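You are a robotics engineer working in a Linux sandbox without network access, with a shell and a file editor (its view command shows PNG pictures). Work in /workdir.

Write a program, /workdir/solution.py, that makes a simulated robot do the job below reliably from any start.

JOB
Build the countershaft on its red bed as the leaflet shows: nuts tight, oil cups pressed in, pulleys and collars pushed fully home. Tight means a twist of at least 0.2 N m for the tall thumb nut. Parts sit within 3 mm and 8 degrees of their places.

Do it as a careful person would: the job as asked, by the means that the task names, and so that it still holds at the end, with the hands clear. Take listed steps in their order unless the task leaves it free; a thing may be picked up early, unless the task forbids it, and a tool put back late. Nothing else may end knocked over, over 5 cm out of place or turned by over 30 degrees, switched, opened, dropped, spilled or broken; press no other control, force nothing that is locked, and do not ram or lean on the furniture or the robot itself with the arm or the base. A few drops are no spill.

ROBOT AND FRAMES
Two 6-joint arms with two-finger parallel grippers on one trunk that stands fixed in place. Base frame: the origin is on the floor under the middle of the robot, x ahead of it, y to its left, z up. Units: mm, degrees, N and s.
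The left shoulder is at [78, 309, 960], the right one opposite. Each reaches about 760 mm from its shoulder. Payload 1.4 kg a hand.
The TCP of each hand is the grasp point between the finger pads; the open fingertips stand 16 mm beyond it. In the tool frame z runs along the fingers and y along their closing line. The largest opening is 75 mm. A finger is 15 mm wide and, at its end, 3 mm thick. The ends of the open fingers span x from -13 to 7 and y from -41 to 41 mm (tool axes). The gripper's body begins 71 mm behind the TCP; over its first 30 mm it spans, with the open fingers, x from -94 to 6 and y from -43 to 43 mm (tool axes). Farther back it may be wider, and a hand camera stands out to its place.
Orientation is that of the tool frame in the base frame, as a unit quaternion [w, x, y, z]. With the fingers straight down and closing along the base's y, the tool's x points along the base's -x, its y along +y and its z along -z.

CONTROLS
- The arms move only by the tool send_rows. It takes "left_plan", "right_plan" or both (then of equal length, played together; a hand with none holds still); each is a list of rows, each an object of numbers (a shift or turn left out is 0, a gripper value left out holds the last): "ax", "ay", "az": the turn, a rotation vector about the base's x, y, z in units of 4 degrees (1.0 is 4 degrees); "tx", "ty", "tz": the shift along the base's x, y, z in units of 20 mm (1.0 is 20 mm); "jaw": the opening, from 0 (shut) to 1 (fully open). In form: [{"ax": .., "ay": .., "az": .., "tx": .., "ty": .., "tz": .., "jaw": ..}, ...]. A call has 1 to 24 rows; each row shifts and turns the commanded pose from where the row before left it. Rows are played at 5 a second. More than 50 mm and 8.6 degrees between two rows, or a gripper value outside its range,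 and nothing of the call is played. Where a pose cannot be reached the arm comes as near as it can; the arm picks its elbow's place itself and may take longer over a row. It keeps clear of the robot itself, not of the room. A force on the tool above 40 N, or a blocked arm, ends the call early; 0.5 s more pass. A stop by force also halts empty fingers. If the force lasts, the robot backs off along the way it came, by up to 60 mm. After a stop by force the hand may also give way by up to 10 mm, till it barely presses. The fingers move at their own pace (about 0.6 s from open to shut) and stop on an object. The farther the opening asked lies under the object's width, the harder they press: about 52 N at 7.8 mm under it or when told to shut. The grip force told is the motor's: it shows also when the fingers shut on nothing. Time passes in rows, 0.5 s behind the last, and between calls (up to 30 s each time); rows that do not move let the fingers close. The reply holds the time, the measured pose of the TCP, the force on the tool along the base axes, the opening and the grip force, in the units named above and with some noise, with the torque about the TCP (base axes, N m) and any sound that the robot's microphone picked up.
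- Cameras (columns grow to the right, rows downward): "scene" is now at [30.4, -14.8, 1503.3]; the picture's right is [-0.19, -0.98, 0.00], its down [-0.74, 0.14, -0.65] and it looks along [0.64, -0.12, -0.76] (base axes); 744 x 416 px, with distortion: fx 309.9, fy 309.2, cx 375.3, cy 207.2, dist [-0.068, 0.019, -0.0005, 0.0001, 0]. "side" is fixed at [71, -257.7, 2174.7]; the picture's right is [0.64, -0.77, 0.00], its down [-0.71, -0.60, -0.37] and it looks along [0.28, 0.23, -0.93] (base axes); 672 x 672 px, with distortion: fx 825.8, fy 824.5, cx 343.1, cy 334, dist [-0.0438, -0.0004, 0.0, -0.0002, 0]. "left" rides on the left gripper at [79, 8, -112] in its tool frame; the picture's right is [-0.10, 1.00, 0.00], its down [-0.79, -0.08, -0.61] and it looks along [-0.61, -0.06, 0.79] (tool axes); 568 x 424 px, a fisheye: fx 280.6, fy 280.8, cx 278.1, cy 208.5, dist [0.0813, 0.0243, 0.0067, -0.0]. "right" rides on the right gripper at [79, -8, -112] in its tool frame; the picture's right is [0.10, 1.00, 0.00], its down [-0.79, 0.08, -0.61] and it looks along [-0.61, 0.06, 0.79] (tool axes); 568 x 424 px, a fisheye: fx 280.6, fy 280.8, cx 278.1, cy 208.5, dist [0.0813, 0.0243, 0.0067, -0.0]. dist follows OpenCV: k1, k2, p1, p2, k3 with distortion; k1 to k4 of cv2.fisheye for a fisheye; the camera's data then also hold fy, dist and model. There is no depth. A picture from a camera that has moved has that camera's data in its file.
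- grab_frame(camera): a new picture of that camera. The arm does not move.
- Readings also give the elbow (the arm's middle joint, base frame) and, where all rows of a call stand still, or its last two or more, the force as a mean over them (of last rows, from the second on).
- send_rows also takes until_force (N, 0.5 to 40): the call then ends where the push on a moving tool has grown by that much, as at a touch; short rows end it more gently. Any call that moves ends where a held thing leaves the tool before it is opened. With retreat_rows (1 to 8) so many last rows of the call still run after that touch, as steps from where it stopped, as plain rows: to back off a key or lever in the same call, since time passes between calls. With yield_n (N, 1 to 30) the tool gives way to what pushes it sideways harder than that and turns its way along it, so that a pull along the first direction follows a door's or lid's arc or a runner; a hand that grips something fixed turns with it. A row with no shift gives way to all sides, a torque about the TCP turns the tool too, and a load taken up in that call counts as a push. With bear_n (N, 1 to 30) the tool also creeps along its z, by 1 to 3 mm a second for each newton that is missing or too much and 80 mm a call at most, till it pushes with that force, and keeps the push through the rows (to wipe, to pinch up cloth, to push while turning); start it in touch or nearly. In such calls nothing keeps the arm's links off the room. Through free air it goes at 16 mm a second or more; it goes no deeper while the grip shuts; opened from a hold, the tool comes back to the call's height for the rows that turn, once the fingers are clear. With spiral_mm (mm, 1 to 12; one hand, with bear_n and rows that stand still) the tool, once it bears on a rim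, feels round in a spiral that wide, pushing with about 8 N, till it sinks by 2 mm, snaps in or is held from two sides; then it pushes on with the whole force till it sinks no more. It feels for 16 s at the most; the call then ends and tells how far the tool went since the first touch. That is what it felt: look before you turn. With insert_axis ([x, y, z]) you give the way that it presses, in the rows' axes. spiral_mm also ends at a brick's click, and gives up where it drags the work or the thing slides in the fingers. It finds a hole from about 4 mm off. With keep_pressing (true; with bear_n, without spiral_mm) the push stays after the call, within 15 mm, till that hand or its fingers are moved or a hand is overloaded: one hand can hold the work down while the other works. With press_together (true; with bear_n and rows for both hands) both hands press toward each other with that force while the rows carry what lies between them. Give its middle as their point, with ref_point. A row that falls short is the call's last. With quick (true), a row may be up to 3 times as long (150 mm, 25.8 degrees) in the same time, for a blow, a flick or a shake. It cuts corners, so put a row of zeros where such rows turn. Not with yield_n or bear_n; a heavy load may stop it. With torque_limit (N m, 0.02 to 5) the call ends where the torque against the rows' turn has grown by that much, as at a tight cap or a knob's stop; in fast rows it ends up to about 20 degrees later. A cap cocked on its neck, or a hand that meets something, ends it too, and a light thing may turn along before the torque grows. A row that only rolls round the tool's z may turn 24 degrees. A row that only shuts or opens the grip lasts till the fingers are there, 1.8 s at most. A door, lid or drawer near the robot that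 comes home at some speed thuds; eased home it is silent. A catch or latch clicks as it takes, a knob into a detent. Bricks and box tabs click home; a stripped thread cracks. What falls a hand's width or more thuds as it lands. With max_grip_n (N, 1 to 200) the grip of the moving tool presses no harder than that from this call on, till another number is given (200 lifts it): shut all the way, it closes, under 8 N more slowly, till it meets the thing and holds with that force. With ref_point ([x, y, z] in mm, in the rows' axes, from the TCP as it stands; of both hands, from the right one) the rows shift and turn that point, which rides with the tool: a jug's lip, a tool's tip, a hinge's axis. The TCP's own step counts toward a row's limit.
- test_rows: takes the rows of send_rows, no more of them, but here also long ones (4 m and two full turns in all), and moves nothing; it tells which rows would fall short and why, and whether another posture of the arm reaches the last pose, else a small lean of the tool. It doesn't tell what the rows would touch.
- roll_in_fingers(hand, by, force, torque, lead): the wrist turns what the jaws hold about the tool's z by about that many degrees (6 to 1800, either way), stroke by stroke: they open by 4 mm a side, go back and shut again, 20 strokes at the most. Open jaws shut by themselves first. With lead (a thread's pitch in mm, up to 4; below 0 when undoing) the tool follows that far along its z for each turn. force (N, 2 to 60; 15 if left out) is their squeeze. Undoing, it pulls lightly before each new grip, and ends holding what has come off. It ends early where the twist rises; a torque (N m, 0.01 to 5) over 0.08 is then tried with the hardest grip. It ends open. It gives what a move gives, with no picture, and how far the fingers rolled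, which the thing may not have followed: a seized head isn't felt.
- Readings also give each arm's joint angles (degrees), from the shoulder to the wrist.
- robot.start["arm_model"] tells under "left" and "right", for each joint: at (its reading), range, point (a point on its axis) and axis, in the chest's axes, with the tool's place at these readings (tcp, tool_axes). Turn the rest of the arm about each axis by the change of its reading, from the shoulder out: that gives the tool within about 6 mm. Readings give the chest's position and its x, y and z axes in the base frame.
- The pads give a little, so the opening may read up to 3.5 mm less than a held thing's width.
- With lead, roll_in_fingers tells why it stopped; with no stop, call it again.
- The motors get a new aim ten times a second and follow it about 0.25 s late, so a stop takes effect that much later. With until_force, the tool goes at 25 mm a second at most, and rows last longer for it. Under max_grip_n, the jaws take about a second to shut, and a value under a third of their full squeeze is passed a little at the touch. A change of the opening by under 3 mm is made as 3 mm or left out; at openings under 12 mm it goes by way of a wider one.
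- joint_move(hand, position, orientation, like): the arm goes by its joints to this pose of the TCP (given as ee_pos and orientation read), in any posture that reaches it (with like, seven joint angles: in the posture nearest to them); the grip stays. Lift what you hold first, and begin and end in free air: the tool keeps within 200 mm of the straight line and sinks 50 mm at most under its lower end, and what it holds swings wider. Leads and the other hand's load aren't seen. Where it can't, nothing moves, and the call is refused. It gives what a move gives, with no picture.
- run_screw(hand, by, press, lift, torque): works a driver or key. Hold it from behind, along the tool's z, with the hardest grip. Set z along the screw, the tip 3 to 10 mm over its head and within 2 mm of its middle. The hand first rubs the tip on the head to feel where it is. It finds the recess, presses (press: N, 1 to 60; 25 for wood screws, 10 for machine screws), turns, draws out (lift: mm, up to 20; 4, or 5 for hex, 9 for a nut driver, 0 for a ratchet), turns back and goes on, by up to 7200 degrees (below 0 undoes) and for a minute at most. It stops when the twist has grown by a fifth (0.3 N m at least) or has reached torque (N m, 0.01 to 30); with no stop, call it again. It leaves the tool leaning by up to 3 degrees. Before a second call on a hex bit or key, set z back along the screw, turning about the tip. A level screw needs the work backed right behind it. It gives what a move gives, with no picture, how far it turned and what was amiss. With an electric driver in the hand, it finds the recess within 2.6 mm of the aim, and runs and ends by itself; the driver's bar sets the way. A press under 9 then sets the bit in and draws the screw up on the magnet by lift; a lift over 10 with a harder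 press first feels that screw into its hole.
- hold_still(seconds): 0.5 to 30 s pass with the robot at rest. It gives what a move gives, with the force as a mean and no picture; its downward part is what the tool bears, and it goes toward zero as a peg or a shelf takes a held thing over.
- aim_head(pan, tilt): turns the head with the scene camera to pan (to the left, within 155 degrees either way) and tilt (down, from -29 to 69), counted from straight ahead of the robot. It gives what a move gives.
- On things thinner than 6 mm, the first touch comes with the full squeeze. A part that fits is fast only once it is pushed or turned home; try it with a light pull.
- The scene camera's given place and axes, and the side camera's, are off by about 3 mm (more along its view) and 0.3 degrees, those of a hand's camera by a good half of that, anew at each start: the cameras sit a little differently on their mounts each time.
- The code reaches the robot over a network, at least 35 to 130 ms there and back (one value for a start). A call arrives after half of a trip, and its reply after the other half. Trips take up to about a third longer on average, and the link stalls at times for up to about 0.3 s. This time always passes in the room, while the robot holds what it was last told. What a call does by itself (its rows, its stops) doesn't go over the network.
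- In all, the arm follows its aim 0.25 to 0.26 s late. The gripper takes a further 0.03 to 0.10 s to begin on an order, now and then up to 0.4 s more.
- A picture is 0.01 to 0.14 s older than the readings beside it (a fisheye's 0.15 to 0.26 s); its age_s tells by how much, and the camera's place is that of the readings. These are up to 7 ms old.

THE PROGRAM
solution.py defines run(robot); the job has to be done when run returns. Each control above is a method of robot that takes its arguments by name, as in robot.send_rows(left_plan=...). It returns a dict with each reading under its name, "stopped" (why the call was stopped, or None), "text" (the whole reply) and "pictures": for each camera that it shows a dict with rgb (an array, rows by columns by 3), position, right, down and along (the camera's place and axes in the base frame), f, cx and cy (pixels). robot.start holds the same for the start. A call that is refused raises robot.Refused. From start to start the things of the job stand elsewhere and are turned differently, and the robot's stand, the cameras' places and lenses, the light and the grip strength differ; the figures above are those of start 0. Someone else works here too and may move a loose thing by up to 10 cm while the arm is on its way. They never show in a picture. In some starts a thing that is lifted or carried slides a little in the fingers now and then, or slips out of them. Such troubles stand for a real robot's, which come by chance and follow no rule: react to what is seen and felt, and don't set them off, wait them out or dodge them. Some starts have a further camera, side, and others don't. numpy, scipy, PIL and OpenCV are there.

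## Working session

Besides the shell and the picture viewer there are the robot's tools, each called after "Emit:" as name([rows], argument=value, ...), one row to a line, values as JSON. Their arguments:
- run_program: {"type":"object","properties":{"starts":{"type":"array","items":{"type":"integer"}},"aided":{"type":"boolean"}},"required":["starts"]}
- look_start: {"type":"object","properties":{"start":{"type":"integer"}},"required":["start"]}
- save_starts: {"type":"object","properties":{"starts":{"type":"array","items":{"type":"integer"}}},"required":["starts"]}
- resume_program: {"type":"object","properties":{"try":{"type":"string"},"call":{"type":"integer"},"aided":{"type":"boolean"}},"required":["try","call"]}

Start 0 reads:
clock: 0.0
left_ee_pos: [277.5, 440.1, 986.7]
left_orientation: [0.002, -0.002, 1.0, 0.002]
left_force: [-0.2, 0.1, 0.6]
left_torque: [-0.05, 0.04, 0.0]
left_gripper_width: 75.0
left_finger_force: 0.1
left_joint angles: [-28.2, 5.1, 0.0, 97.7, 76.9, 90.1, -27.9]
left_elbow: [98.1, 320.0, 1222.8]
right_ee_pos: [246.4, -481.9, 986.9]
right_orientation: [-0.002, 0.001, 1.0, -0.006]
right_force: [-1.0, -0.5, 0.7]
right_torque: [-0.04, 0.02, 0.0]
right_gripper_width: 75.0
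right_finger_force: 0.0
right_joint angles: [-37.8, 4.4, 0.0, 98.5, 76.8, 90.7, -37.8]
right_elbow: [92.1, -325.0, 1223.0]
chest position: [0.0, -0.0, 960.0]
chest axes: [[1.0, -0.0004, 0.0], [0.0004, 1.0, 0.0], [0.0, 0.0, 1.0]]
head pan, tilt: [-10.9, 49.1]
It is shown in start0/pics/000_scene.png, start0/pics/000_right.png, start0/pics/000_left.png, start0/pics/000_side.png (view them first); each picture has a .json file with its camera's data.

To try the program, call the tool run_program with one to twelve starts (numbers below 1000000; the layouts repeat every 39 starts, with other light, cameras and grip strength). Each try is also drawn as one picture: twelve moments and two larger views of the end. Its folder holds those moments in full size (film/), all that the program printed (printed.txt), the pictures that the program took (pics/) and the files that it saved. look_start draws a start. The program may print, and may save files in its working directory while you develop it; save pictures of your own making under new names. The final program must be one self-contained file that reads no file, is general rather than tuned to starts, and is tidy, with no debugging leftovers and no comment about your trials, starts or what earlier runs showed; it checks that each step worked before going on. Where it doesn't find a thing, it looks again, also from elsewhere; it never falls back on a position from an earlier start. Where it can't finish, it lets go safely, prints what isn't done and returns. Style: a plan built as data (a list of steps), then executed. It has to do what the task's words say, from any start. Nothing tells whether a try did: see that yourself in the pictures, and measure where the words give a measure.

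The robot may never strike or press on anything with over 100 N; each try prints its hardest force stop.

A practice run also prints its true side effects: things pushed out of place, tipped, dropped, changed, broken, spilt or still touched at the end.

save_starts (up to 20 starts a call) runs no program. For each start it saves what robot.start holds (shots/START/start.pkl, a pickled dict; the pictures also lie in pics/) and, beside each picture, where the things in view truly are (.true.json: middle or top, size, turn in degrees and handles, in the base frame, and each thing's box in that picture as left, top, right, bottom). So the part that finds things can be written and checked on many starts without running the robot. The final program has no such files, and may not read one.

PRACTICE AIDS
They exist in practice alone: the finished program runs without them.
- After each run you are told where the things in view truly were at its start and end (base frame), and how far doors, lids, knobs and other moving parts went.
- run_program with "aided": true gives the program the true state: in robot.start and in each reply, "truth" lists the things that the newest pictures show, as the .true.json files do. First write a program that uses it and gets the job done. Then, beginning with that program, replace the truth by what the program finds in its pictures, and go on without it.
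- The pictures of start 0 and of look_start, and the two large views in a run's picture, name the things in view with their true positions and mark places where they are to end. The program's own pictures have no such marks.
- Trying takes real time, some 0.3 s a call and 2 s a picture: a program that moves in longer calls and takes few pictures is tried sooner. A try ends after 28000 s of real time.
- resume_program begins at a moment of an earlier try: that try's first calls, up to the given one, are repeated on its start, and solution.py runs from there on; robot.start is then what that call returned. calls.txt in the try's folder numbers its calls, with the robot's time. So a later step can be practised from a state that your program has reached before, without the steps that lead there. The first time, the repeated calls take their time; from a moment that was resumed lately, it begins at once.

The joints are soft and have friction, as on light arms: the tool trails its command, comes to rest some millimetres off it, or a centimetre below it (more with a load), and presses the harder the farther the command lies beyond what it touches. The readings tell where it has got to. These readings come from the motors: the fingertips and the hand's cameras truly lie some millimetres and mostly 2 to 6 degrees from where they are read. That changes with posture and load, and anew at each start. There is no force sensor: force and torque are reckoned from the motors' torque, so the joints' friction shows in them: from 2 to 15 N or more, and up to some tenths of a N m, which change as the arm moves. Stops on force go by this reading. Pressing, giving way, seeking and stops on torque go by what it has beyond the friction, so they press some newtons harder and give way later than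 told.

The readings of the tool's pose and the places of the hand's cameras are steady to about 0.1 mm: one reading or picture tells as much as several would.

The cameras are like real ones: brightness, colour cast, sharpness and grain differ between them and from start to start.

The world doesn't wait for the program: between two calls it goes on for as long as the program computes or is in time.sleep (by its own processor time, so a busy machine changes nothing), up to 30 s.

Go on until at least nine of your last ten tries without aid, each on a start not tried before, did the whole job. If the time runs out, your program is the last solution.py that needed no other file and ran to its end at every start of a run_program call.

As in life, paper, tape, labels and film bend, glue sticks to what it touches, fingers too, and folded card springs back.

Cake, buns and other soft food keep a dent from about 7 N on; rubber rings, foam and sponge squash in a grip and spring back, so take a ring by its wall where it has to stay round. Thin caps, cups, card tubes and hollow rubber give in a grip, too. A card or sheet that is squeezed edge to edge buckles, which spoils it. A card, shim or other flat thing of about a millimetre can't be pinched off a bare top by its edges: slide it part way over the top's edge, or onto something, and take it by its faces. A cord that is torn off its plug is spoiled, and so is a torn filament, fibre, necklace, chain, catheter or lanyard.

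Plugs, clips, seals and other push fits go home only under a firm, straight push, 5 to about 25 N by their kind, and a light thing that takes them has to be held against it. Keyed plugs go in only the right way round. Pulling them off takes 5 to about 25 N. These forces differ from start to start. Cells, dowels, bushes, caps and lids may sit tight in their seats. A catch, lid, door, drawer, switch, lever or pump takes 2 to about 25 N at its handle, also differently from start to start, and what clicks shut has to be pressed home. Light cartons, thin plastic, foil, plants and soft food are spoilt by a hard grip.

```bash
cd /workdir; ls -laR . | head -50; cat start0/pics/*.json; nproc; free -g; python3 -c "import cv2, scipy, numpy; print(cv2.__version__, scipy.__version__, numpy.__version__)"
```

```text
.:
total 16
drwxr-xr-x  4 agent agent 4096 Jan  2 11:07 .
drwxr-xr-x 22 root  root  4096 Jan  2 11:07 ..
drwxr-xr-x  2 agent agent 4096 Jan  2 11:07 pics
drwxr-xr-x  3 agent agent 4096 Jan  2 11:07 start0

./pics:
total 8
drwxr-xr-x 2 agent agent 4096 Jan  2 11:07 .
drwxr-xr-x 4 agent agent 4096 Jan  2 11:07 ..

./start0:
total 12
drwxr-xr-x 3 agent agent 4096 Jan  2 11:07 .
drwxr-xr-x 4 agent agent 4096 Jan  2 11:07 ..
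drwxr-xr-x 2 agent agent 4096 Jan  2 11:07 pics

./start0/pics:
total 1800
drwxr-xr-x 2 agent agent   4096 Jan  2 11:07 .
drwxr-xr-x 3 agent agent   4096 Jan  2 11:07 ..
-rw-r--r-- 1 agent agent    269 Jan  1  1970 000_left.json
-rw-r--r-- 1 agent agent 377945 Jan  1  1970 000_left.png
-rw-r--r-- 1 agent agent    267 Jan  1  1970 000_right.json
-rw-r--r-- 1 agent agent 326691 Jan  1  1970 000_right.png
-rw-r--r-- 1 agent agent    273 Jan  1  1970 000_scene.json
-rw-r--r-- 1 agent agent 481981 Jan  1  1970 000_scene.png
-rw-r--r-- 1 agent agent    271 Jan  1  1970 000_side.json
-rw-r--r-- 1 agent agent 625097 Jan  1  1970 000_side.png
{"position": [199.9, 448.3, 1098.0], "right": [0.0913, 0.9958, 0.0043], "down": [0.7851, -0.0746, 0.6149], "along": [0.6126, -0.0527, -0.7887], "f": 280.6, "cx": 278.1, "cy": 208.5, "fy": 280.8, "dist": [0.0813, 0.0243, 0.0067, -0.0], "model": "fisheye", "age_s": 0.24}{"position": [167.6, -488.1, 1100.2], "right": [-0.098, 0.9951, -0.0115], "down": [0.789, 0.0847, 0.6085], "along": [0.6065, 0.0505, -0.7935], "f": 280.6, "cx": 278.1, "cy": 208.5, "fy": 280.8, "dist": [0.0813, 0.0243, 0.0067, -0.0], "model": "fisheye", "age_s": 0.2}{"position": [30.4, -14.8, 1503.3], "right": [-0.1901, -0.9818, 0.0], "down": [-0.7424, 0.1438, -0.6543], "along": [0.6424, -0.1244, -0.7562], "f": 309.9, "cx": 375.3, "cy": 207.2, "fy": 309.2, "dist": [-0.068, 0.019, -0.0005, 0.0001, 0], "model": "radial", "age_s": 0.111}{"position": [71.0, -257.7, 2174.7], "right": [0.6427, -0.7661, 0.0], "down": [-0.7131, -0.5983, -0.3655], "along": [0.28, 0.2349, -0.9308], "f": 825.8, "cx": 343.1, "cy": 334.0, "fy": 824.5, "dist": [-0.0438, -0.0004, 0.0, -0.0002, 0], "model": "radial", "age_s": 0.102}2
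               total        used        free      shared  buff/cache   available
Mem:               3           0           3           0           0           3
Swap:              0           0           0
4.12.0 1.16.1 2.3.5
```

View /workdir/start0/pics/000_scene.png

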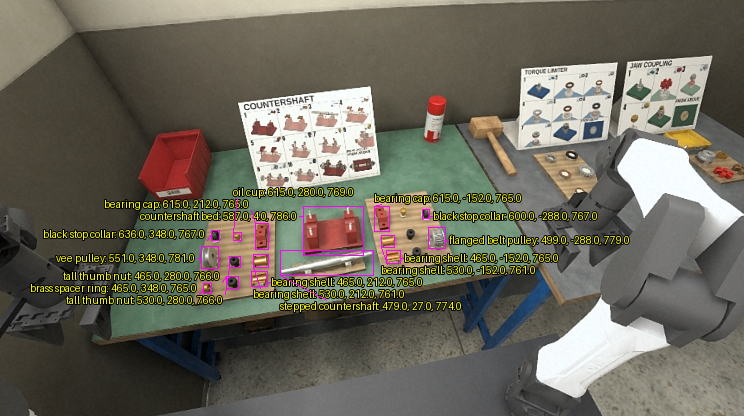

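View /workdir/start0/pics/000_right.png

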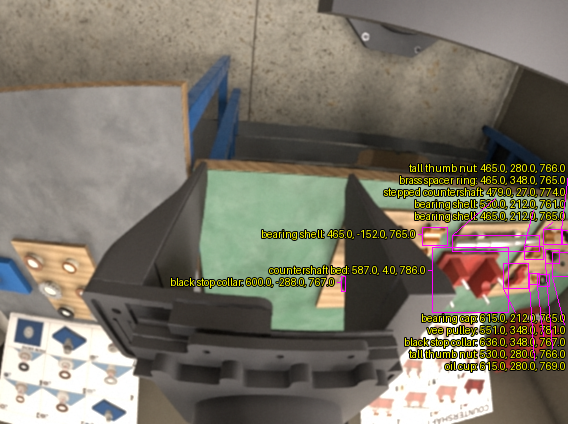

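View /workdir/start0/pics/000_left.png

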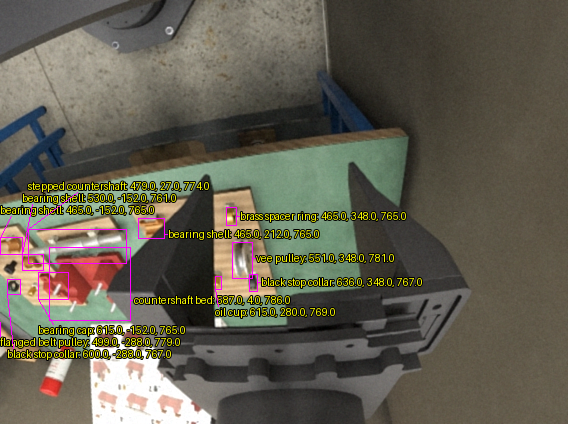

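View /workdir/start0/pics/000_side.png

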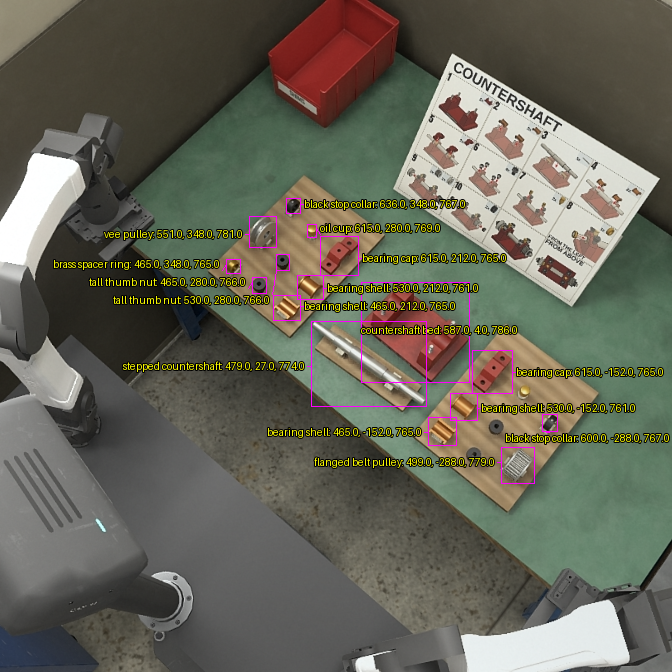

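Emit:
save_starts(starts=[0,1,2,3,4,5,6,7,8,9,10,11,12,13,14,15,16,17,18,19])

```text
shots/0: start.pkl, pics/000_scene.true.json, pics/000_right.true.json, pics/000_left.true.json, pics/000_side.true.json
shots/1: start.pkl, pics/000_scene.true.json, pics/000_right.true.json, pics/000_left.true.json, pics/000_side.true.json
shots/2: start.pkl, pics/000_scene.true.json, pics/000_right.true.json, pics/000_left.true.json, pics/000_side.true.json
shots/3: start.pkl, pics/000_scene.true.json, pics/000_right.true.json, pics/000_left.true.json, pics/000_side.true.json
shots/4: start.pkl, pics/000_scene.true.json, pics/000_right.true.json, pics/000_left.true.json, pics/000_side.true.json
shots/5: start.pkl, pics/000_scene.true.json, pics/000_right.true.json, pics/000_left.true.json, pics/000_side.true.json
shots/6: start.pkl, pics/000_scene.true.json, pics/000_right.true.json, pics/000_left.true.json, pics/000_side.true.json
shots/7: start.pkl, pics/000_scene.true.json, pics/000_right.true.json, pics/000_left.true.json, pics/000_side.true.json
shots/8: start.pkl, pics/000_scene.true.json, pics/000_right.true.json, pics/000_left.true.json, pics/000_side.true.json
shots/9: start.pkl, pics/000_scene.true.json, pics/000_right.true.json, pics/000_left.true.json, pics/000_side.true.json
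shots/10: start.pkl, pics/000_scene.true.json, pics/000_right.true.json, pics/000_left.true.json, pics/000_side.true.json
shots/11: start.pkl, pics/000_scene.true.json, pics/000_right.true.json, pics/000_left.true.json, pics/000_side.true.json
shots/12: start.pkl, pics/000_scene.true.json, pics/000_right.true.json, pics/000_left.true.json, pics/000_side.true.json
shots/13: start.pkl, pics/000_scene.true.json, pics/000_right.true.json, pics/000_left.true.json, pics/000_side.true.json
shots/14: start.pkl, pics/000_scene.true.json, pics/000_right.true.json, pics/000_left.true.json, pics/000_side.true.json
shots/15: start.pkl, pics/000_scene.true.json, pics/000_right.true.json, pics/000_left.true.json, pics/000_side.true.json
shots/16: start.pkl, pics/000_scene.true.json, pics/000_right.true.json, pics/000_left.true.json, pics/000_side.true.json
shots/17: start.pkl, pics/000_scene.true.json, pics/000_right.true.json, pics/000_left.true.json, pics/000_side.true.json
shots/18: start.pkl, pics/000_scene.true.json, pics/000_right.true.json, pics/000_left.true.json, pics/000_side.true.json
shots/19: start.pkl, pics/000_scene.true.json, pics/000_right.true.json, pics/000_left.true.json, pics/000_side.true.json
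```

Emit:
save_starts(starts=[20,21,22,23,24,25,26,27,28,29,30,31,32,33,34,35,36,37,38,39])

```text
shots/20: start.pkl, pics/000_scene.true.json, pics/000_right.true.json, pics/000_left.true.json, pics/000_side.true.json
shots/21: start.pkl, pics/000_scene.true.json, pics/000_right.true.json, pics/000_left.true.json, pics/000_side.true.json
shots/22: start.pkl, pics/000_scene.true.json, pics/000_right.true.json, pics/000_left.true.json, pics/000_side.true.json
shots/23: start.pkl, pics/000_scene.true.json, pics/000_right.true.json, pics/000_left.true.json, pics/000_side.true.json
shots/24: start.pkl, pics/000_scene.true.json, pics/000_right.true.json, pics/000_left.true.json, pics/000_side.true.json
shots/25: start.pkl, pics/000_scene.true.json, pics/000_right.true.json, pics/000_left.true.json, pics/000_side.true.json
shots/26: start.pkl, pics/000_scene.true.json, pics/000_right.true.json, pics/000_left.true.json, pics/000_side.true.json
shots/27: start.pkl, pics/000_scene.true.json, pics/000_right.true.json, pics/000_left.true.json, pics/000_side.true.json
shots/28: start.pkl, pics/000_scene.true.json, pics/000_right.true.json, pics/000_left.true.json, pics/000_side.true.json
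shots/29: start.pkl, pics/000_scene.true.json, pics/000_right.true.json, pics/000_left.true.json, pics/000_side.true.json
shots/30: start.pkl, pics/000_scene.true.json, pics/000_right.true.json, pics/000_left.true.json, pics/000_side.true.json
shots/31: start.pkl, pics/000_scene.true.json, pics/000_right.true.json, pics/000_left.true.json, pics/000_side.true.json
shots/32: start.pkl, pics/000_scene.true.json, pics/000_right.true.json, pics/000_left.true.json, pics/000_side.true.json
shots/33: start.pkl, pics/000_scene.true.json, pics/000_right.true.json, pics/000_left.true.json, pics/000_side.true.json
shots/34: start.pkl, pics/000_scene.true.json, pics/000_right.true.json, pics/000_left.true.json, pics/000_side.true.json
shots/35: start.pkl, pics/000_scene.true.json, pics/000_right.true.json, pics/000_left.true.json, pics/000_side.true.json
shots/36: start.pkl, pics/000_scene.true.json, pics/000_right.true.json, pics/000_left.true.json, pics/000_side.true.json
shots/37: start.pkl, pics/000_scene.true.json, pics/000_right.true.json, pics/000_left.true.json, pics/000_side.true.json
shots/38: start.pkl, pics/000_scene.true.json, pics/000_right.true.json, pics/000_left.true.json, pics/000_side.true.json
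shots/39: start.pkl, pics/000_scene.true.json, pics/000_right.true.json, pics/000_left.true.json, pics/000_side.true.json
```

```bash
cd /workdir; ls shots/0 shots/0/pics; python3 -c "
import json,pickle
print(json.dumps(json.load(open('shots/0/pics/000_scene.true.json')),indent=None))
s=pickle.load(open('shots/0/start.pkl','rb'))
for k,v in s.items():
    if k=='pictures':
        for c,p in v.items(): print(c,{a:(b if a!='rgb' else b.shape) for a,b in p.items()})
    else: print(k,':',v)
"
```

```text
shots/0:
pics
start.pkl

shots/0/pics:
000_left.json
000_left.png
000_left.true.json
000_right.json
000_right.png
000_right.true.json
000_scene.json
000_scene.png
000_scene.true.json
000_side.json
000_side.png
000_side.true.json
{"time_s": 0.0, "things": [{"name": "countershaft bed", "centre": [587.0, 4.0, 786.0], "size": [170.0, 110.0, 92.0], "yaw": -92.0, "tilt": 0, "foot_top_z": [740.0, 832.0], "box": [303, 206, 363, 255]}, {"name": "bearing shell", "centre": [465.0, 212.0, 765.0], "size": [35.0, 35.0, 17.0], "yaw": -90.0, "tilt": 0, "foot_top_z": [756.0, 774.0], "box": [251, 271, 267, 286]}, {"name": "bearing shell", "centre": [530.0, 212.0, 761.0], "size": [35.0, 35.0, 17.0], "yaw": -90.0, "tilt": 180, "foot_top_z": [752.0, 769.0], "box": [253, 254, 268, 267]}, {"name": "bearing cap", "centre": [615.0, 212.0, 765.0], "size": [28.0, 82.0, 26.0], "yaw": -90.0, "tilt": 0, "foot_top_z": [752.0, 778.0], "box": [255, 223, 268, 249]}, {"name": "bearing shell", "centre": [465.0, -152.0, 765.0], "size": [35.0, 35.0, 17.0], "yaw": -90.0, "tilt": 0, "foot_top_z": [756.0, 774.0], "box": [386, 250, 400, 263]}, {"name": "bearing shell", "centre": [530.0, -152.0, 761.0], "size": [35.0, 35.0, 17.0], "yaw": -90.0, "tilt": 180, "foot_top_z": [752.0, 769.0], "box": [381, 235, 394, 247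]}, {"name": "bearing cap", "centre": [615.0, -152.0, 765.0], "size": [28.0, 82.0, 26.0], "yaw": -90.0, "tilt": 0, "foot_top_z": [752.0, 778.0], "box": [374, 206, 389, 231]}, {"name": "stepped countershaft", "centre": [479.0, 27.0, 774.0], "size": [248.0, 24.0, 24.0], "yaw": -87.0, "tilt": 0, "foot_top_z": [762.0, 786.0], "box": [280, 250, 373, 275]}, {"name": "brass spacer ring", "centre": [465.0, 348.0, 765.0], "size": [10.0, 26.0, 26.0], "yaw": -90.0, "tilt": 2, "foot_top_z": [751.0, 778.0], "box": [203, 283, 211, 293]}, {"name": "vee pulley", "centre": [551.0, 348.0, 781.0], "size": [20.0, 58.0, 58.0], "yaw": -90.0, "tilt": 1, "foot_top_z": [751.0, 811.0], "box": [201, 246, 218, 268]}, {"name": "black stop collar", "centre": [636.0, 348.0, 767.0], "size": [12.0, 30.0, 30.0], "yaw": -90.0, "tilt": 2, "foot_top_z": [752.0, 782.0], "box": [211, 230, 219, 240]}, {"name": "flanged belt pulley", "centre": [499.0, -288.0, 779.0], "size": [30.0, 54.0, 54.0], "yaw": -90.0, "tilt": 1, "foot_top_z": [751.0, 807.0], "box": [428, 227, 445, 248]}, {"name": "black stop collar", "centre": [600.0, -288.0, 767.0], "size": [12.0, 30.0, 30.0], "yaw": -90.0, "tilt": 2, "foot_top_z": [752.0, 782.0], "box": [422, 209, 429, 218]}, {"name": "tall thumb nut", "centre": [465.0, 280.0, 766.0], "size": [25.0, 25.0, 29.0], "yaw": -90.0, "tilt": 0, "foot_top_z": [752.0, 781.0], "box": [226, 276, 238, 288]}, {"name": "tall thumb nut", "centre": [530.0, 280.0, 766.0], "size": [25.0, 25.0, 29.0], "yaw": -90.0, "tilt": 0, "foot_top_z": [752.0, 781.0], "box": [229, 256, 240, 267]}, {"name": "oil cup", "centre": [615.0, 280.0, 769.0], "size": [17.0, 17.0, 31.0], "yaw": -90.0, "tilt": 0, "foot_top_z": [754.0, 785.0], "box": [233, 232, 241, 240]}]}
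stopped : None
text : clock: 0.0
left_ee_pos: [277.5, 440.1, 986.7]
left_orientation: [0.002, -0.002, 1.0, 0.002]
left_force: [-0.2, 0.1, 0.6]
left_torque: [-0.05, 0.04, 0.0]
left_gripper_width: 75.0
left_finger_force: 0.1
left_joint angles: [-28.2, 5.1, 0.0, 97.7, 76.9, 90.1, -27.9]
left_elbow: [98.1, 320.0, 1222.8]
right_ee_pos: [246.4, -481.9, 986.9]
right_orientation: [-0.002, 0.001, 1.0, -0.006]
right_force: [-1.0, -0.5, 0.7]
right_torque: [-0.04, 0.02, 0.0]
right_gripper_width: 75.0
right_finger_force: 0.0
right_joint angles: [-37.8, 4.4, 0.0, 98.5, 76.8, 90.7, -37.8]
right_elbow: [92.1, -325.0, 1223.0]
chest position: [0.0, -0.0, 960.0]
chest axes: [[1.0, -0.0004, 0.0], [0.0004, 1.0, 0.0], [0.0, 0.0, 1.0]]
head pan, tilt: [-10.9, 49.1]
clock : 0.0
left_ee_pos : [277.5, 440.1, 986.7]
left_orientation : [0.002, -0.002, 1.0, 0.002]
left_force : [-0.2, 0.1, 0.6]
left_torque : [-0.05, 0.04, 0.0]
left_gripper_width : 75.0
left_finger_force : 0.1
left_joint angles : [-28.2, 5.1, 0.0, 97.7, 76.9, 90.1, -27.9]
left_elbow : [98.1, 320.0, 1222.8]
right_ee_pos : [246.4, -481.9, 986.9]
right_orientation : [-0.002, 0.001, 1.0, -0.006]
right_force : [-1.0, -0.5, 0.7]
right_torque : [-0.04, 0.02, 0.0]
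right_gripper_width : 75.0
right_finger_force : 0.0
right_joint angles : [-37.8, 4.4, 0.0, 98.5, 76.8, 90.7, -37.8]
right_elbow : [92.1, -325.0, 1223.0]
chest position : [0.0, -0.0, 960.0]
chest axes : [[1.0, -0.0004, 0.0], [0.0004, 1.0, 0.0], [0.0, 0.0, 1.0]]
head pan, tilt : [-10.9, 49.1]
scene {'position': array([  30.4,  -14.8, 1503.3]), 'right': array([-0.1901, -0.9818,  0.    ]), 'down': array([-0.7424,  0.1438, -0.6543]), 'along': array([ 0.6424, -0.1244, -0.7562]), 'f': 309.9, 'cx': 375.3, 'cy': 207.2, 'fy': 309.2, 'dist': array([-0.068 ,  0.019 , -0.0005,  0.0001,  0.    ]), 'model': 'radial', 'age_s': 0.111, 'rgb': (416, 744, 3)}
right {'position': array([ 167.6, -488.1, 1100.2]), 'right': array([-0.098 ,  0.9951, -0.0115]), 'down': array([0.789 , 0.0847, 0.6085]), 'along': array([ 0.6065,  0.0505, -0.7935]), 'f': 280.6, 'cx': 278.1, 'cy': 208.5, 'fy': 280.8, 'dist': array([ 0.0813,  0.0243,  0.0067, -0.    ]), 'model': 'fisheye', 'age_s': 0.2, 'rgb': (424, 568, 3)}
left {'position': array([ 199.9,  448.3, 1098. ]), 'right': array([0.0913, 0.9958, 0.0043]), 'down': array([ 0.7851, -0.0746,  0.6149]), 'along': array([ 0.6126, -0.0527, -0.7887]), 'f': 280.6, 'cx': 278.1, 'cy': 208.5, 'fy': 280.8, 'dist': array([ 0.0813,  0.0243,  0.0067, -0.    ]), 'model': 'fisheye', 'age_s': 0.24, 'rgb': (424, 568, 3)}
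side {'position': array([  71. , -257.7, 2174.7]), 'right': array([ 0.6427, -0.7661,  0.    ]), 'down': array([-0.7131, -0.5983, -0.3655]), 'along': array([ 0.28  ,  0.2349, -0.9308]), 'f': 825.8, 'cx': 343.1, 'cy': 334.0, 'fy': 824.5, 'dist': array([-0.0438, -0.0004,  0.    , -0.0002,  0.    ]), 'model': 'radial', 'age_s': 0.102, 'rgb': (672, 672, 3)}
arm_model : {'left': {'at': [-28.18, 5.09, 0.0, 97.69, 76.94, 90.07, -27.92], 'range': [[-148.0, 173.0], [-88.0, 118.0], [0.0, 0.0], [2.0, 175.0], [-88.0, 88.0], [2.0, 178.0], [-118.0, 118.0]], 'point': [[60.0, 300.0, -40.9], [77.6, 309.4, 0.0], [77.6, 309.4, 0.0], [98.3, 320.5, 263.0], [320.6, 439.6, 267.2], [355.7, 458.4, 193.4], [321.0, 439.9, 157.9]], 'axis': [[0.0, 0.0, -1.0], [-0.4722, 0.8815, 0.0], [0.0, 0.0, 0.0], [-0.4722, 0.8815, 0.0], [-0.4722, 0.8815, 0.0], [0.8815, 0.4722, 0.0047], [-0.0036, -0.0033, 1.0]], 'slides': [False, False, False, False, False, False, False], 'tcp': [277.5, 440.1, 26.8], 'tool_axes': [[-1.0, -0.0046, -0.0036], [-0.0046, 1.0, 0.0033], [0.0036, 0.0033, -1.0]]}, 'right': {'at': [-37.83, 4.4, 0.0, 98.49, 76.83, 90.71, -37.78], 'range': [[-148.0, 173.0], [-88.0, 118.0], [0.0, 0.0], [2.0, 175.0], [-88.0, 88.0], [2.0, 178.0], [-118.0, 118.0]], 'point': [[60.0, -300.0, -40.9], [75.8, -312.2, 0.0], [75.8, -312.2, 0.0], [91.8, -324.7, 263.2], [291.0, -479.4, 267.0], [322.5, -503.8, 193.2], [291.1, -480.1, 157.7]], 'axis': [[0.0, 0.0, 1.0], [0.6134, 0.7898, 0.0], [0.0, 0.0, 0.0], [0.6134, 0.7898, 0.0], [0.6134, 0.7898, 0.0], [-0.7898, 0.6134, -0.0048], [-0.0039, -0.0128, -0.9999]], 'slides': [False, False, False, False, False, False, False], 'tcp': [246.6, -481.7, 26.9], 'tool_axes': [[-1.0, 0.0011, 0.0039], [0.001, 0.9999, -0.0128], [-0.0039, -0.0128, -0.9999]]}}
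```

```bash
cd /workdir; cat > mont.py <<'E'
import sys,cv2,numpy as np
def mont(ims,cols,out,scale=1):
    h=max(i.shape[0] for i in ims); w=max(i.shape[1] for i in ims)
    rows=(len(ims)+cols-1)//cols
    M=np.zeros((rows*h,cols*w,3),np.uint8)
    for k,i in enumerate(ims):
        M[k//cols*h:k//cols*h+i.shape[0],k%cols*w:k%cols*w+i.shape[1]]=i
    if scale!=1: M=cv2.resize(M,None,fx=scale,fy=scale,interpolation=cv2.INTER_CUBIC if scale>1 else cv2.INTER_AREA)
    cv2.imwrite(out,M)
if __name__=='__main__':
    mont([cv2.imread(f) for f in sys.argv[4:]],int(sys.argv[2]),sys.argv[1],float(sys.argv[3]))
E
mkdir -p v; python3 mont.py v/a.png 3 0.9 $(for i in 1 2 3 4 5 6 7 8 9 10 11 12; do echo shots/$i/pics/000_scene.png; done)
python3 -c "
import cv2
im=cv2.imread('shots/0/pics/000_side.png')
cv2.imwrite('v/b.png',cv2.resize(im[40:540,180:672],None,fx=3,fy=3,interpolation=cv2.INTER_CUBIC))
"
```

```text
(no output)
```

View /workdir/v/a.png

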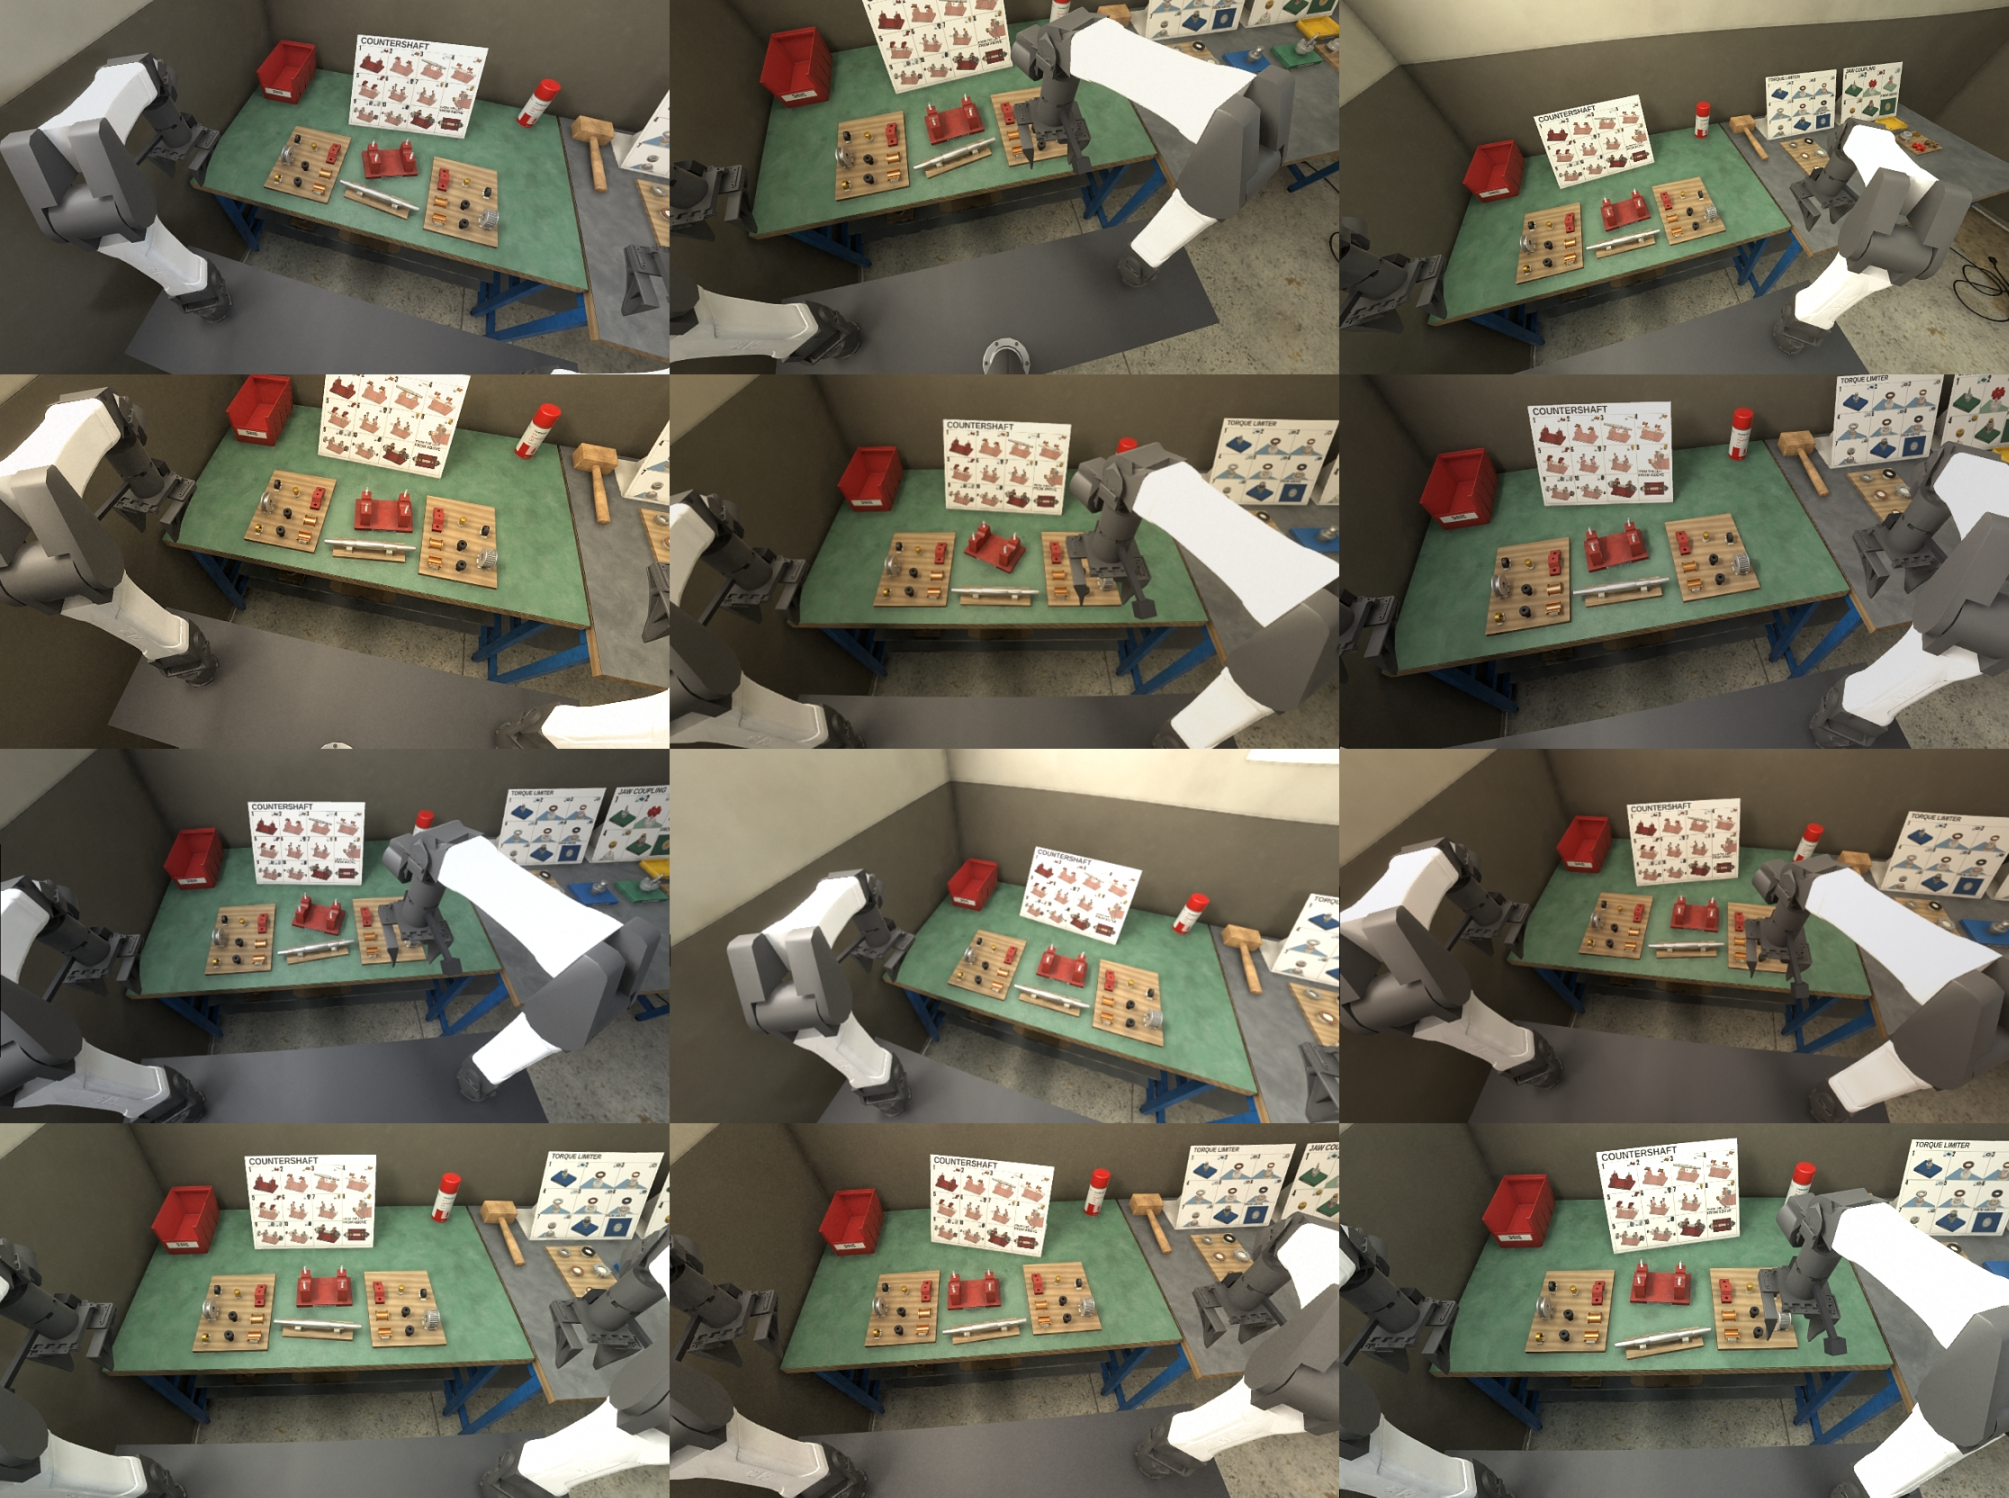

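View /workdir/v/b.png

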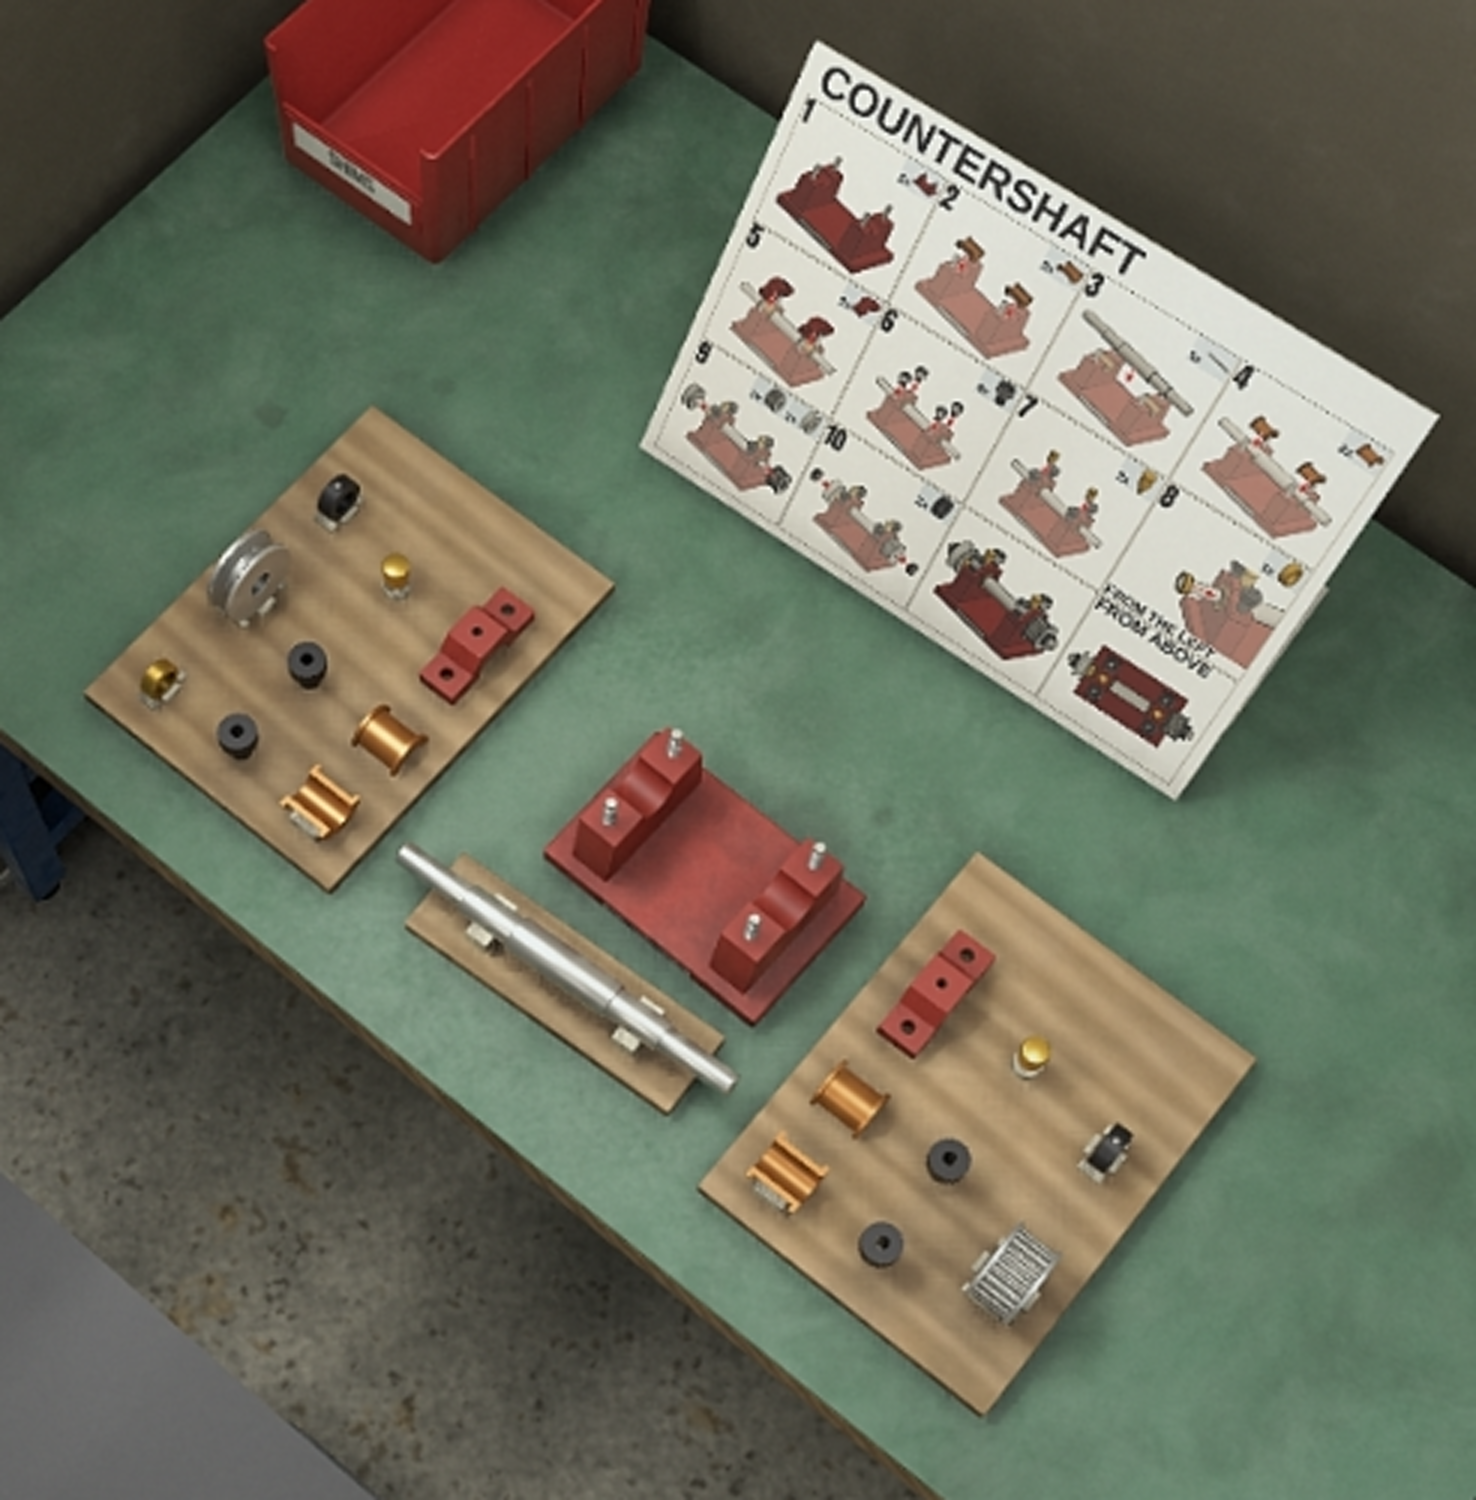

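```bash
cd /workdir; python3 -c "
import json,pickle,glob
import numpy as np
for s in range(40):
    th={}
    for f in glob.glob(f'shots/{s}/pics/*.true.json'):
        for t in json.load(open(f))['things']:
            th[(t['name'],tuple(t['centre']))]=t
    st=pickle.load(open(f'shots/{s}/start.pkl','rb'))
    def g(n): return [(tuple(int(c) for c in t['centre']),int(t['yaw'])) for k,t in th.items() if k[0]==n]
    print(s,len(th),'side' in st['pictures'],'bed',*g('countershaft bed'),'sh',*g('stepped countershaft'),'vee',*g('vee pulley'),'fl',*g('flanged belt pulley'),'cap',*g('bearing cap'), st['chest position'])
names=set()
for f in glob.glob('shots/*/pics/*.true.json'):
    for t in json.load(open(f))['things']: names.add((t['name'],tuple(t['size'])))
print(names)
"
```

```text
0 16 True bed ((587, 4, 786), -92) sh ((479, 27, 774), -87) vee ((551, 348, 781), -90) fl ((499, -288, 779), -90) cap ((615, 212, 765), -90) ((615, -152, 765), -90) [0.0, -0.0, 960.0]
1 16 True bed ((637, 26, 786), -69) sh ((488, 32, 774), -97) vee ((551, 348, 781), -90) fl ((499, -288, 779), -90) cap ((615, 212, 765), -90) ((615, -152, 765), -90) [0.0, 0.1, 960.0]
2 16 True bed ((620, 20, 786), -84) sh ((492, 29, 774), -79) vee ((551, 348, 781), -90) fl ((499, -288, 779), -90) cap ((615, 212, 765), -90) ((615, -152, 765), -90) [0.1, 0.1, 960.0]
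3 16 True bed ((610, 10, 786), -85) sh ((480, 30, 774), -90) vee ((551, 348, 781), -90) fl ((499, -288, 779), -90) cap ((615, 212, 765), -90) ((615, -152, 765), -90) [0.0, 0.1, 960.1]
4 16 True bed ((601, 6, 786), -81) sh ((474, 27, 774), -83) vee ((551, 348, 781), -90) fl ((499, -288, 779), -90) cap ((615, 212, 765), -90) ((615, -152, 765), -90) [0.1, -0.0, 960.0]
5 16 True bed ((632, 40, 786), -119) sh ((463, 35, 774), -92) vee ((551, 348, 781), -90) fl ((499, -288, 779), -90) cap ((615, 212, 765), -90) ((615, -152, 765), -90) [-0.1, -0.0, 959.9]
6 16 True bed ((634, 42, 786), -85) sh ((491, 34, 774), -91) vee ((551, 348, 781), -90) fl ((499, -288, 779), -90) cap ((615, 212, 765), -90) ((615, -152, 765), -90) [-0.1, 0.1, 959.9]
7 16 True bed ((629, 14, 786), -110) sh ((490, 26, 774), -84) vee ((551, 348, 781), -90) fl ((499, -288, 779), -90) cap ((615, 212, 765), -90) ((615, -152, 765), -90) [-0.1, -0.2, 959.9]
8 16 True bed ((620, 14, 786), -91) sh ((480, 30, 774), -90) vee ((551, 348, 781), -90) fl ((499, -288, 779), -90) cap ((615, 212, 765), -90) ((615, -152, 765), -90) [-0.1, 0.1, 959.8]
9 16 True bed ((624, 5, 786), -91) sh ((484, 26, 774), -82) vee ((551, 348, 781), -90) fl ((499, -288, 779), -90) cap ((615, 212, 765), -90) ((615, -152, 765), -90) [0.1, -0.2, 960.0]
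10 16 True bed ((631, 16, 786), -90) sh ((494, 35, 774), -96) vee ((551, 348, 781), -90) fl ((499, -288, 779), -90) cap ((615, 212, 765), -90) ((615, -152, 765), -90) [0.1, 0.1, 960.0]
11 16 True bed ((598, 58, 786), -90) sh ((456, 26, 774), -85) vee ((551, 348, 781), -90) fl ((499, -288, 779), -90) cap ((615, 212, 765), -90) ((615, -152, 765), -90) [-0.0, -0.0, 960.0]
12 16 True bed ((637, 33, 786), -94) sh ((454, 24, 774), -80) vee ((551, 348, 781), -90) fl ((499, -288, 779), -90) cap ((615, 212, 765), -90) ((615, -152, 765), -90) [0.1, -0.1, 960.0]
13 16 True bed ((596, 41, 786), -91) sh ((476, 28, 774), -89) vee ((551, 348, 781), -90) fl ((499, -288, 779), -90) cap ((615, 212, 765), -90) ((615, -152, 765), -90) [-0.0, 0.1, 960.0]
14 16 True bed ((588, 6, 786), -93) sh ((480, 30, 774), -90) vee ((553, 350, 781), -89) fl ((499, -288, 779), -90) cap ((620, 215, 765), -89) ((615, -152, 765), -90) [-0.0, -0.1, 960.1]
15 16 True bed ((625, 55, 786), -101) sh ((476, 28, 774), -97) vee ((551, 348, 781), -90) fl ((507, -289, 779), -89) cap ((615, 212, 765), -90) ((620, -151, 765), -89) [0.1, -0.3, 959.8]
16 16 True bed ((621, 56, 786), -74) sh ((480, 30, 774), -90) vee ((551, 348, 781), -90) fl ((499, -288, 779), -90) cap ((615, 212, 765), -90) ((615, -152, 765), -90) [-0.0, 0.1, 960.0]
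17 16 True bed ((586, 58, 786), -92) sh ((480, 30, 774), -90) vee ((551, 348, 781), -90) fl ((499, -288, 779), -90) cap ((615, 212, 765), -90) ((615, -152, 765), -90) [0.0, -0.1, 960.0]
18 16 True bed ((640, 45, 786), -122) sh ((459, 32, 774), -88) vee ((551, 348, 781), -90) fl ((499, -288, 779), -90) cap ((615, 212, 765), -90) ((615, -152, 765), -90) [0.0, -0.0, 959.9]
19 16 True bed ((634, 50, 786), -97) sh ((477, 28, 774), -93) vee ((551, 348, 781), -90) fl ((499, -288, 779), -90) cap ((615, 212, 765), -90) ((615, -152, 765), -90) [-0.0, 0.1, 960.0]
20 16 True bed ((628, -1, 786), -81) sh ((499, 33, 774), -89) vee ((551, 348, 781), -90) fl ((499, -288, 779), -90) cap ((615, 212, 765), -90) ((615, -152, 765), -90) [-0.0, -0.0, 959.9]
21 16 True bed ((620, 52, 786), -79) sh ((487, 31, 774), -101) vee ((551, 348, 781), -90) fl ((499, -288, 779), -90) cap ((615, 212, 765), -90) ((615, -152, 765), -90) [0.2, 0.0, 960.2]
22 16 True bed ((634, 41, 786), -109) sh ((480, 30, 774), -90) vee ((552, 346, 781), -89) fl ((504, -287, 779), -90) cap ((619, 211, 765), -89) ((619, -151, 765), -90) [0.4, -0.1, 959.9]
23 16 True bed ((609, 7, 786), -83) sh ((495, 34, 774), -89) vee ((551, 348, 781), -90) fl ((500, -288, 779), -91) cap ((615, 212, 765), -90) ((618, -154, 765), -91) [-0.1, 0.1, 959.8]
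24 16 True bed ((608, 14, 786), -103) sh ((463, 26, 774), -77) vee ((551, 348, 781), -90) fl ((507, -291, 779), -89) cap ((615, 212, 765), -90) ((620, -153, 765), -89) [0.1, 0.0, 959.9]
25 16 True bed ((630, 35, 786), -61) sh ((476, 24, 774), -80) vee ((551, 348, 781), -90) fl ((501, -292, 779), -90) cap ((615, 212, 765), -90) ((618, -157, 765), -90) [-0.1, 0.1, 959.9]
26 16 True bed ((606, 48, 786), -82) sh ((463, 31, 774), -89) vee ((554, 349, 781), -92) fl ((506, -289, 779), -90) cap ((613, 211, 765), -92) ((622, -154, 765), -90) [-0.0, 0.2, 959.9]
27 16 True bed ((600, 21, 786), -93) sh ((478, 30, 774), -99) vee ((551, 348, 781), -90) fl ((499, -288, 779), -90) cap ((615, 212, 765), -90) ((615, -152, 765), -90) [0.1, 0.0, 960.1]
28 16 True bed ((614, 16, 786), -80) sh ((484, 29, 774), -96) vee ((551, 348, 781), -90) fl ((507, -293, 779), -89) cap ((615, 212, 765), -90) ((621, -155, 765), -89) [-0.1, -0.2, 960.0]
29 16 True bed ((591, 31, 786), -88) sh ((470, 33, 774), -92) vee ((551, 348, 781), -90) fl ((499, -288, 779), -90) cap ((615, 212, 765), -90) ((615, -152, 765), -90) [0.1, -0.1, 960.0]
30 16 True bed ((594, 62, 786), -83) sh ((457, 28, 774), -85) vee ((551, 348, 781), -90) fl ((505, -287, 779), -90) cap ((615, 212, 765), -90) ((620, -150, 765), -90) [0.0, 0.1, 960.1]
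31 16 True bed ((599, 59, 786), -98) sh ((480, 30, 774), -90) vee ((551, 348, 781), -90) fl ((499, -288, 779), -90) cap ((615, 212, 765), -90) ((615, -152, 765), -90) [0.0, 0.0, 960.0]
32 16 True bed ((617, 5, 786), -104) sh ((480, 34, 774), -90) vee ((551, 348, 781), -90) fl ((499, -288, 779), -90) cap ((615, 212, 765), -90) ((615, -152, 765), -90) [0.0, 0.1, 960.0]
33 16 True bed ((626, 14, 786), -109) sh ((456, 32, 774), -97) vee ((551, 348, 781), -90) fl ((499, -288, 779), -90) cap ((615, 212, 765), -90) ((615, -152, 765), -90) [0.1, 0.0, 960.0]
34 16 True bed ((588, 4, 786), -95) sh ((480, 30, 774), -90) vee ((551, 348, 781), -90) fl ((508, -285, 779), -90) cap ((615, 212, 765), -90) ((625, -150, 765), -90) [0.0, -0.2, 959.9]
35 16 True bed ((633, 19, 786), -85) sh ((495, 25, 774), -73) vee ((551, 348, 781), -90) fl ((499, -288, 779), -90) cap ((615, 212, 765), -90) ((615, -152, 765), -90) [0.1, 0.1, 960.0]
36 16 True bed ((616, 11, 786), -105) sh ((461, 34, 774), -91) vee ((551, 348, 781), -90) fl ((502, -288, 779), -90) cap ((615, 212, 765), -90) ((619, -153, 765), -90) [-0.1, -0.0, 960.0]
37 16 True bed ((639, 15, 786), -74) sh ((480, 24, 774), -71) vee ((551, 348, 781), -90) fl ((502, -294, 779), -89) cap ((615, 212, 765), -90) ((615, -155, 765), -89) [0.1, 0.1, 960.0]
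38 16 True bed ((615, 1, 786), -96) sh ((457, 31, 774), -94) vee ((551, 348, 781), -90) fl ((499, -288, 779), -90) cap ((615, 212, 765), -90) ((615, -152, 765), -90) [-0.0, 0.0, 960.1]
39 16 True bed ((587, 4, 786), -92) sh ((479, 27, 774), -87) vee ((551, 348, 781), -90) fl ((499, -288, 779), -90) cap ((615, 212, 765), -90) ((615, -152, 765), -90) [0.1, 0.0, 960.0]
{('bearing cap', (28.0, 82.0, 26.0)), ('bearing shell', (35.0, 35.0, 17.0)), ('black stop collar', (12.0, 30.0, 30.0)), ('tall thumb nut', (25.0, 25.0, 29.0)), ('countershaft bed', (170.0, 110.0, 92.0)), ('vee pulley', (20.0, 58.0, 58.0)), ('stepped countershaft', (248.0, 24.0, 24.0)), ('flanged belt pulley', (30.0, 54.0, 54.0)), ('oil cup', (17.0, 17.0, 31.0)), ('brass spacer ring', (10.0, 26.0, 26.0))}
```

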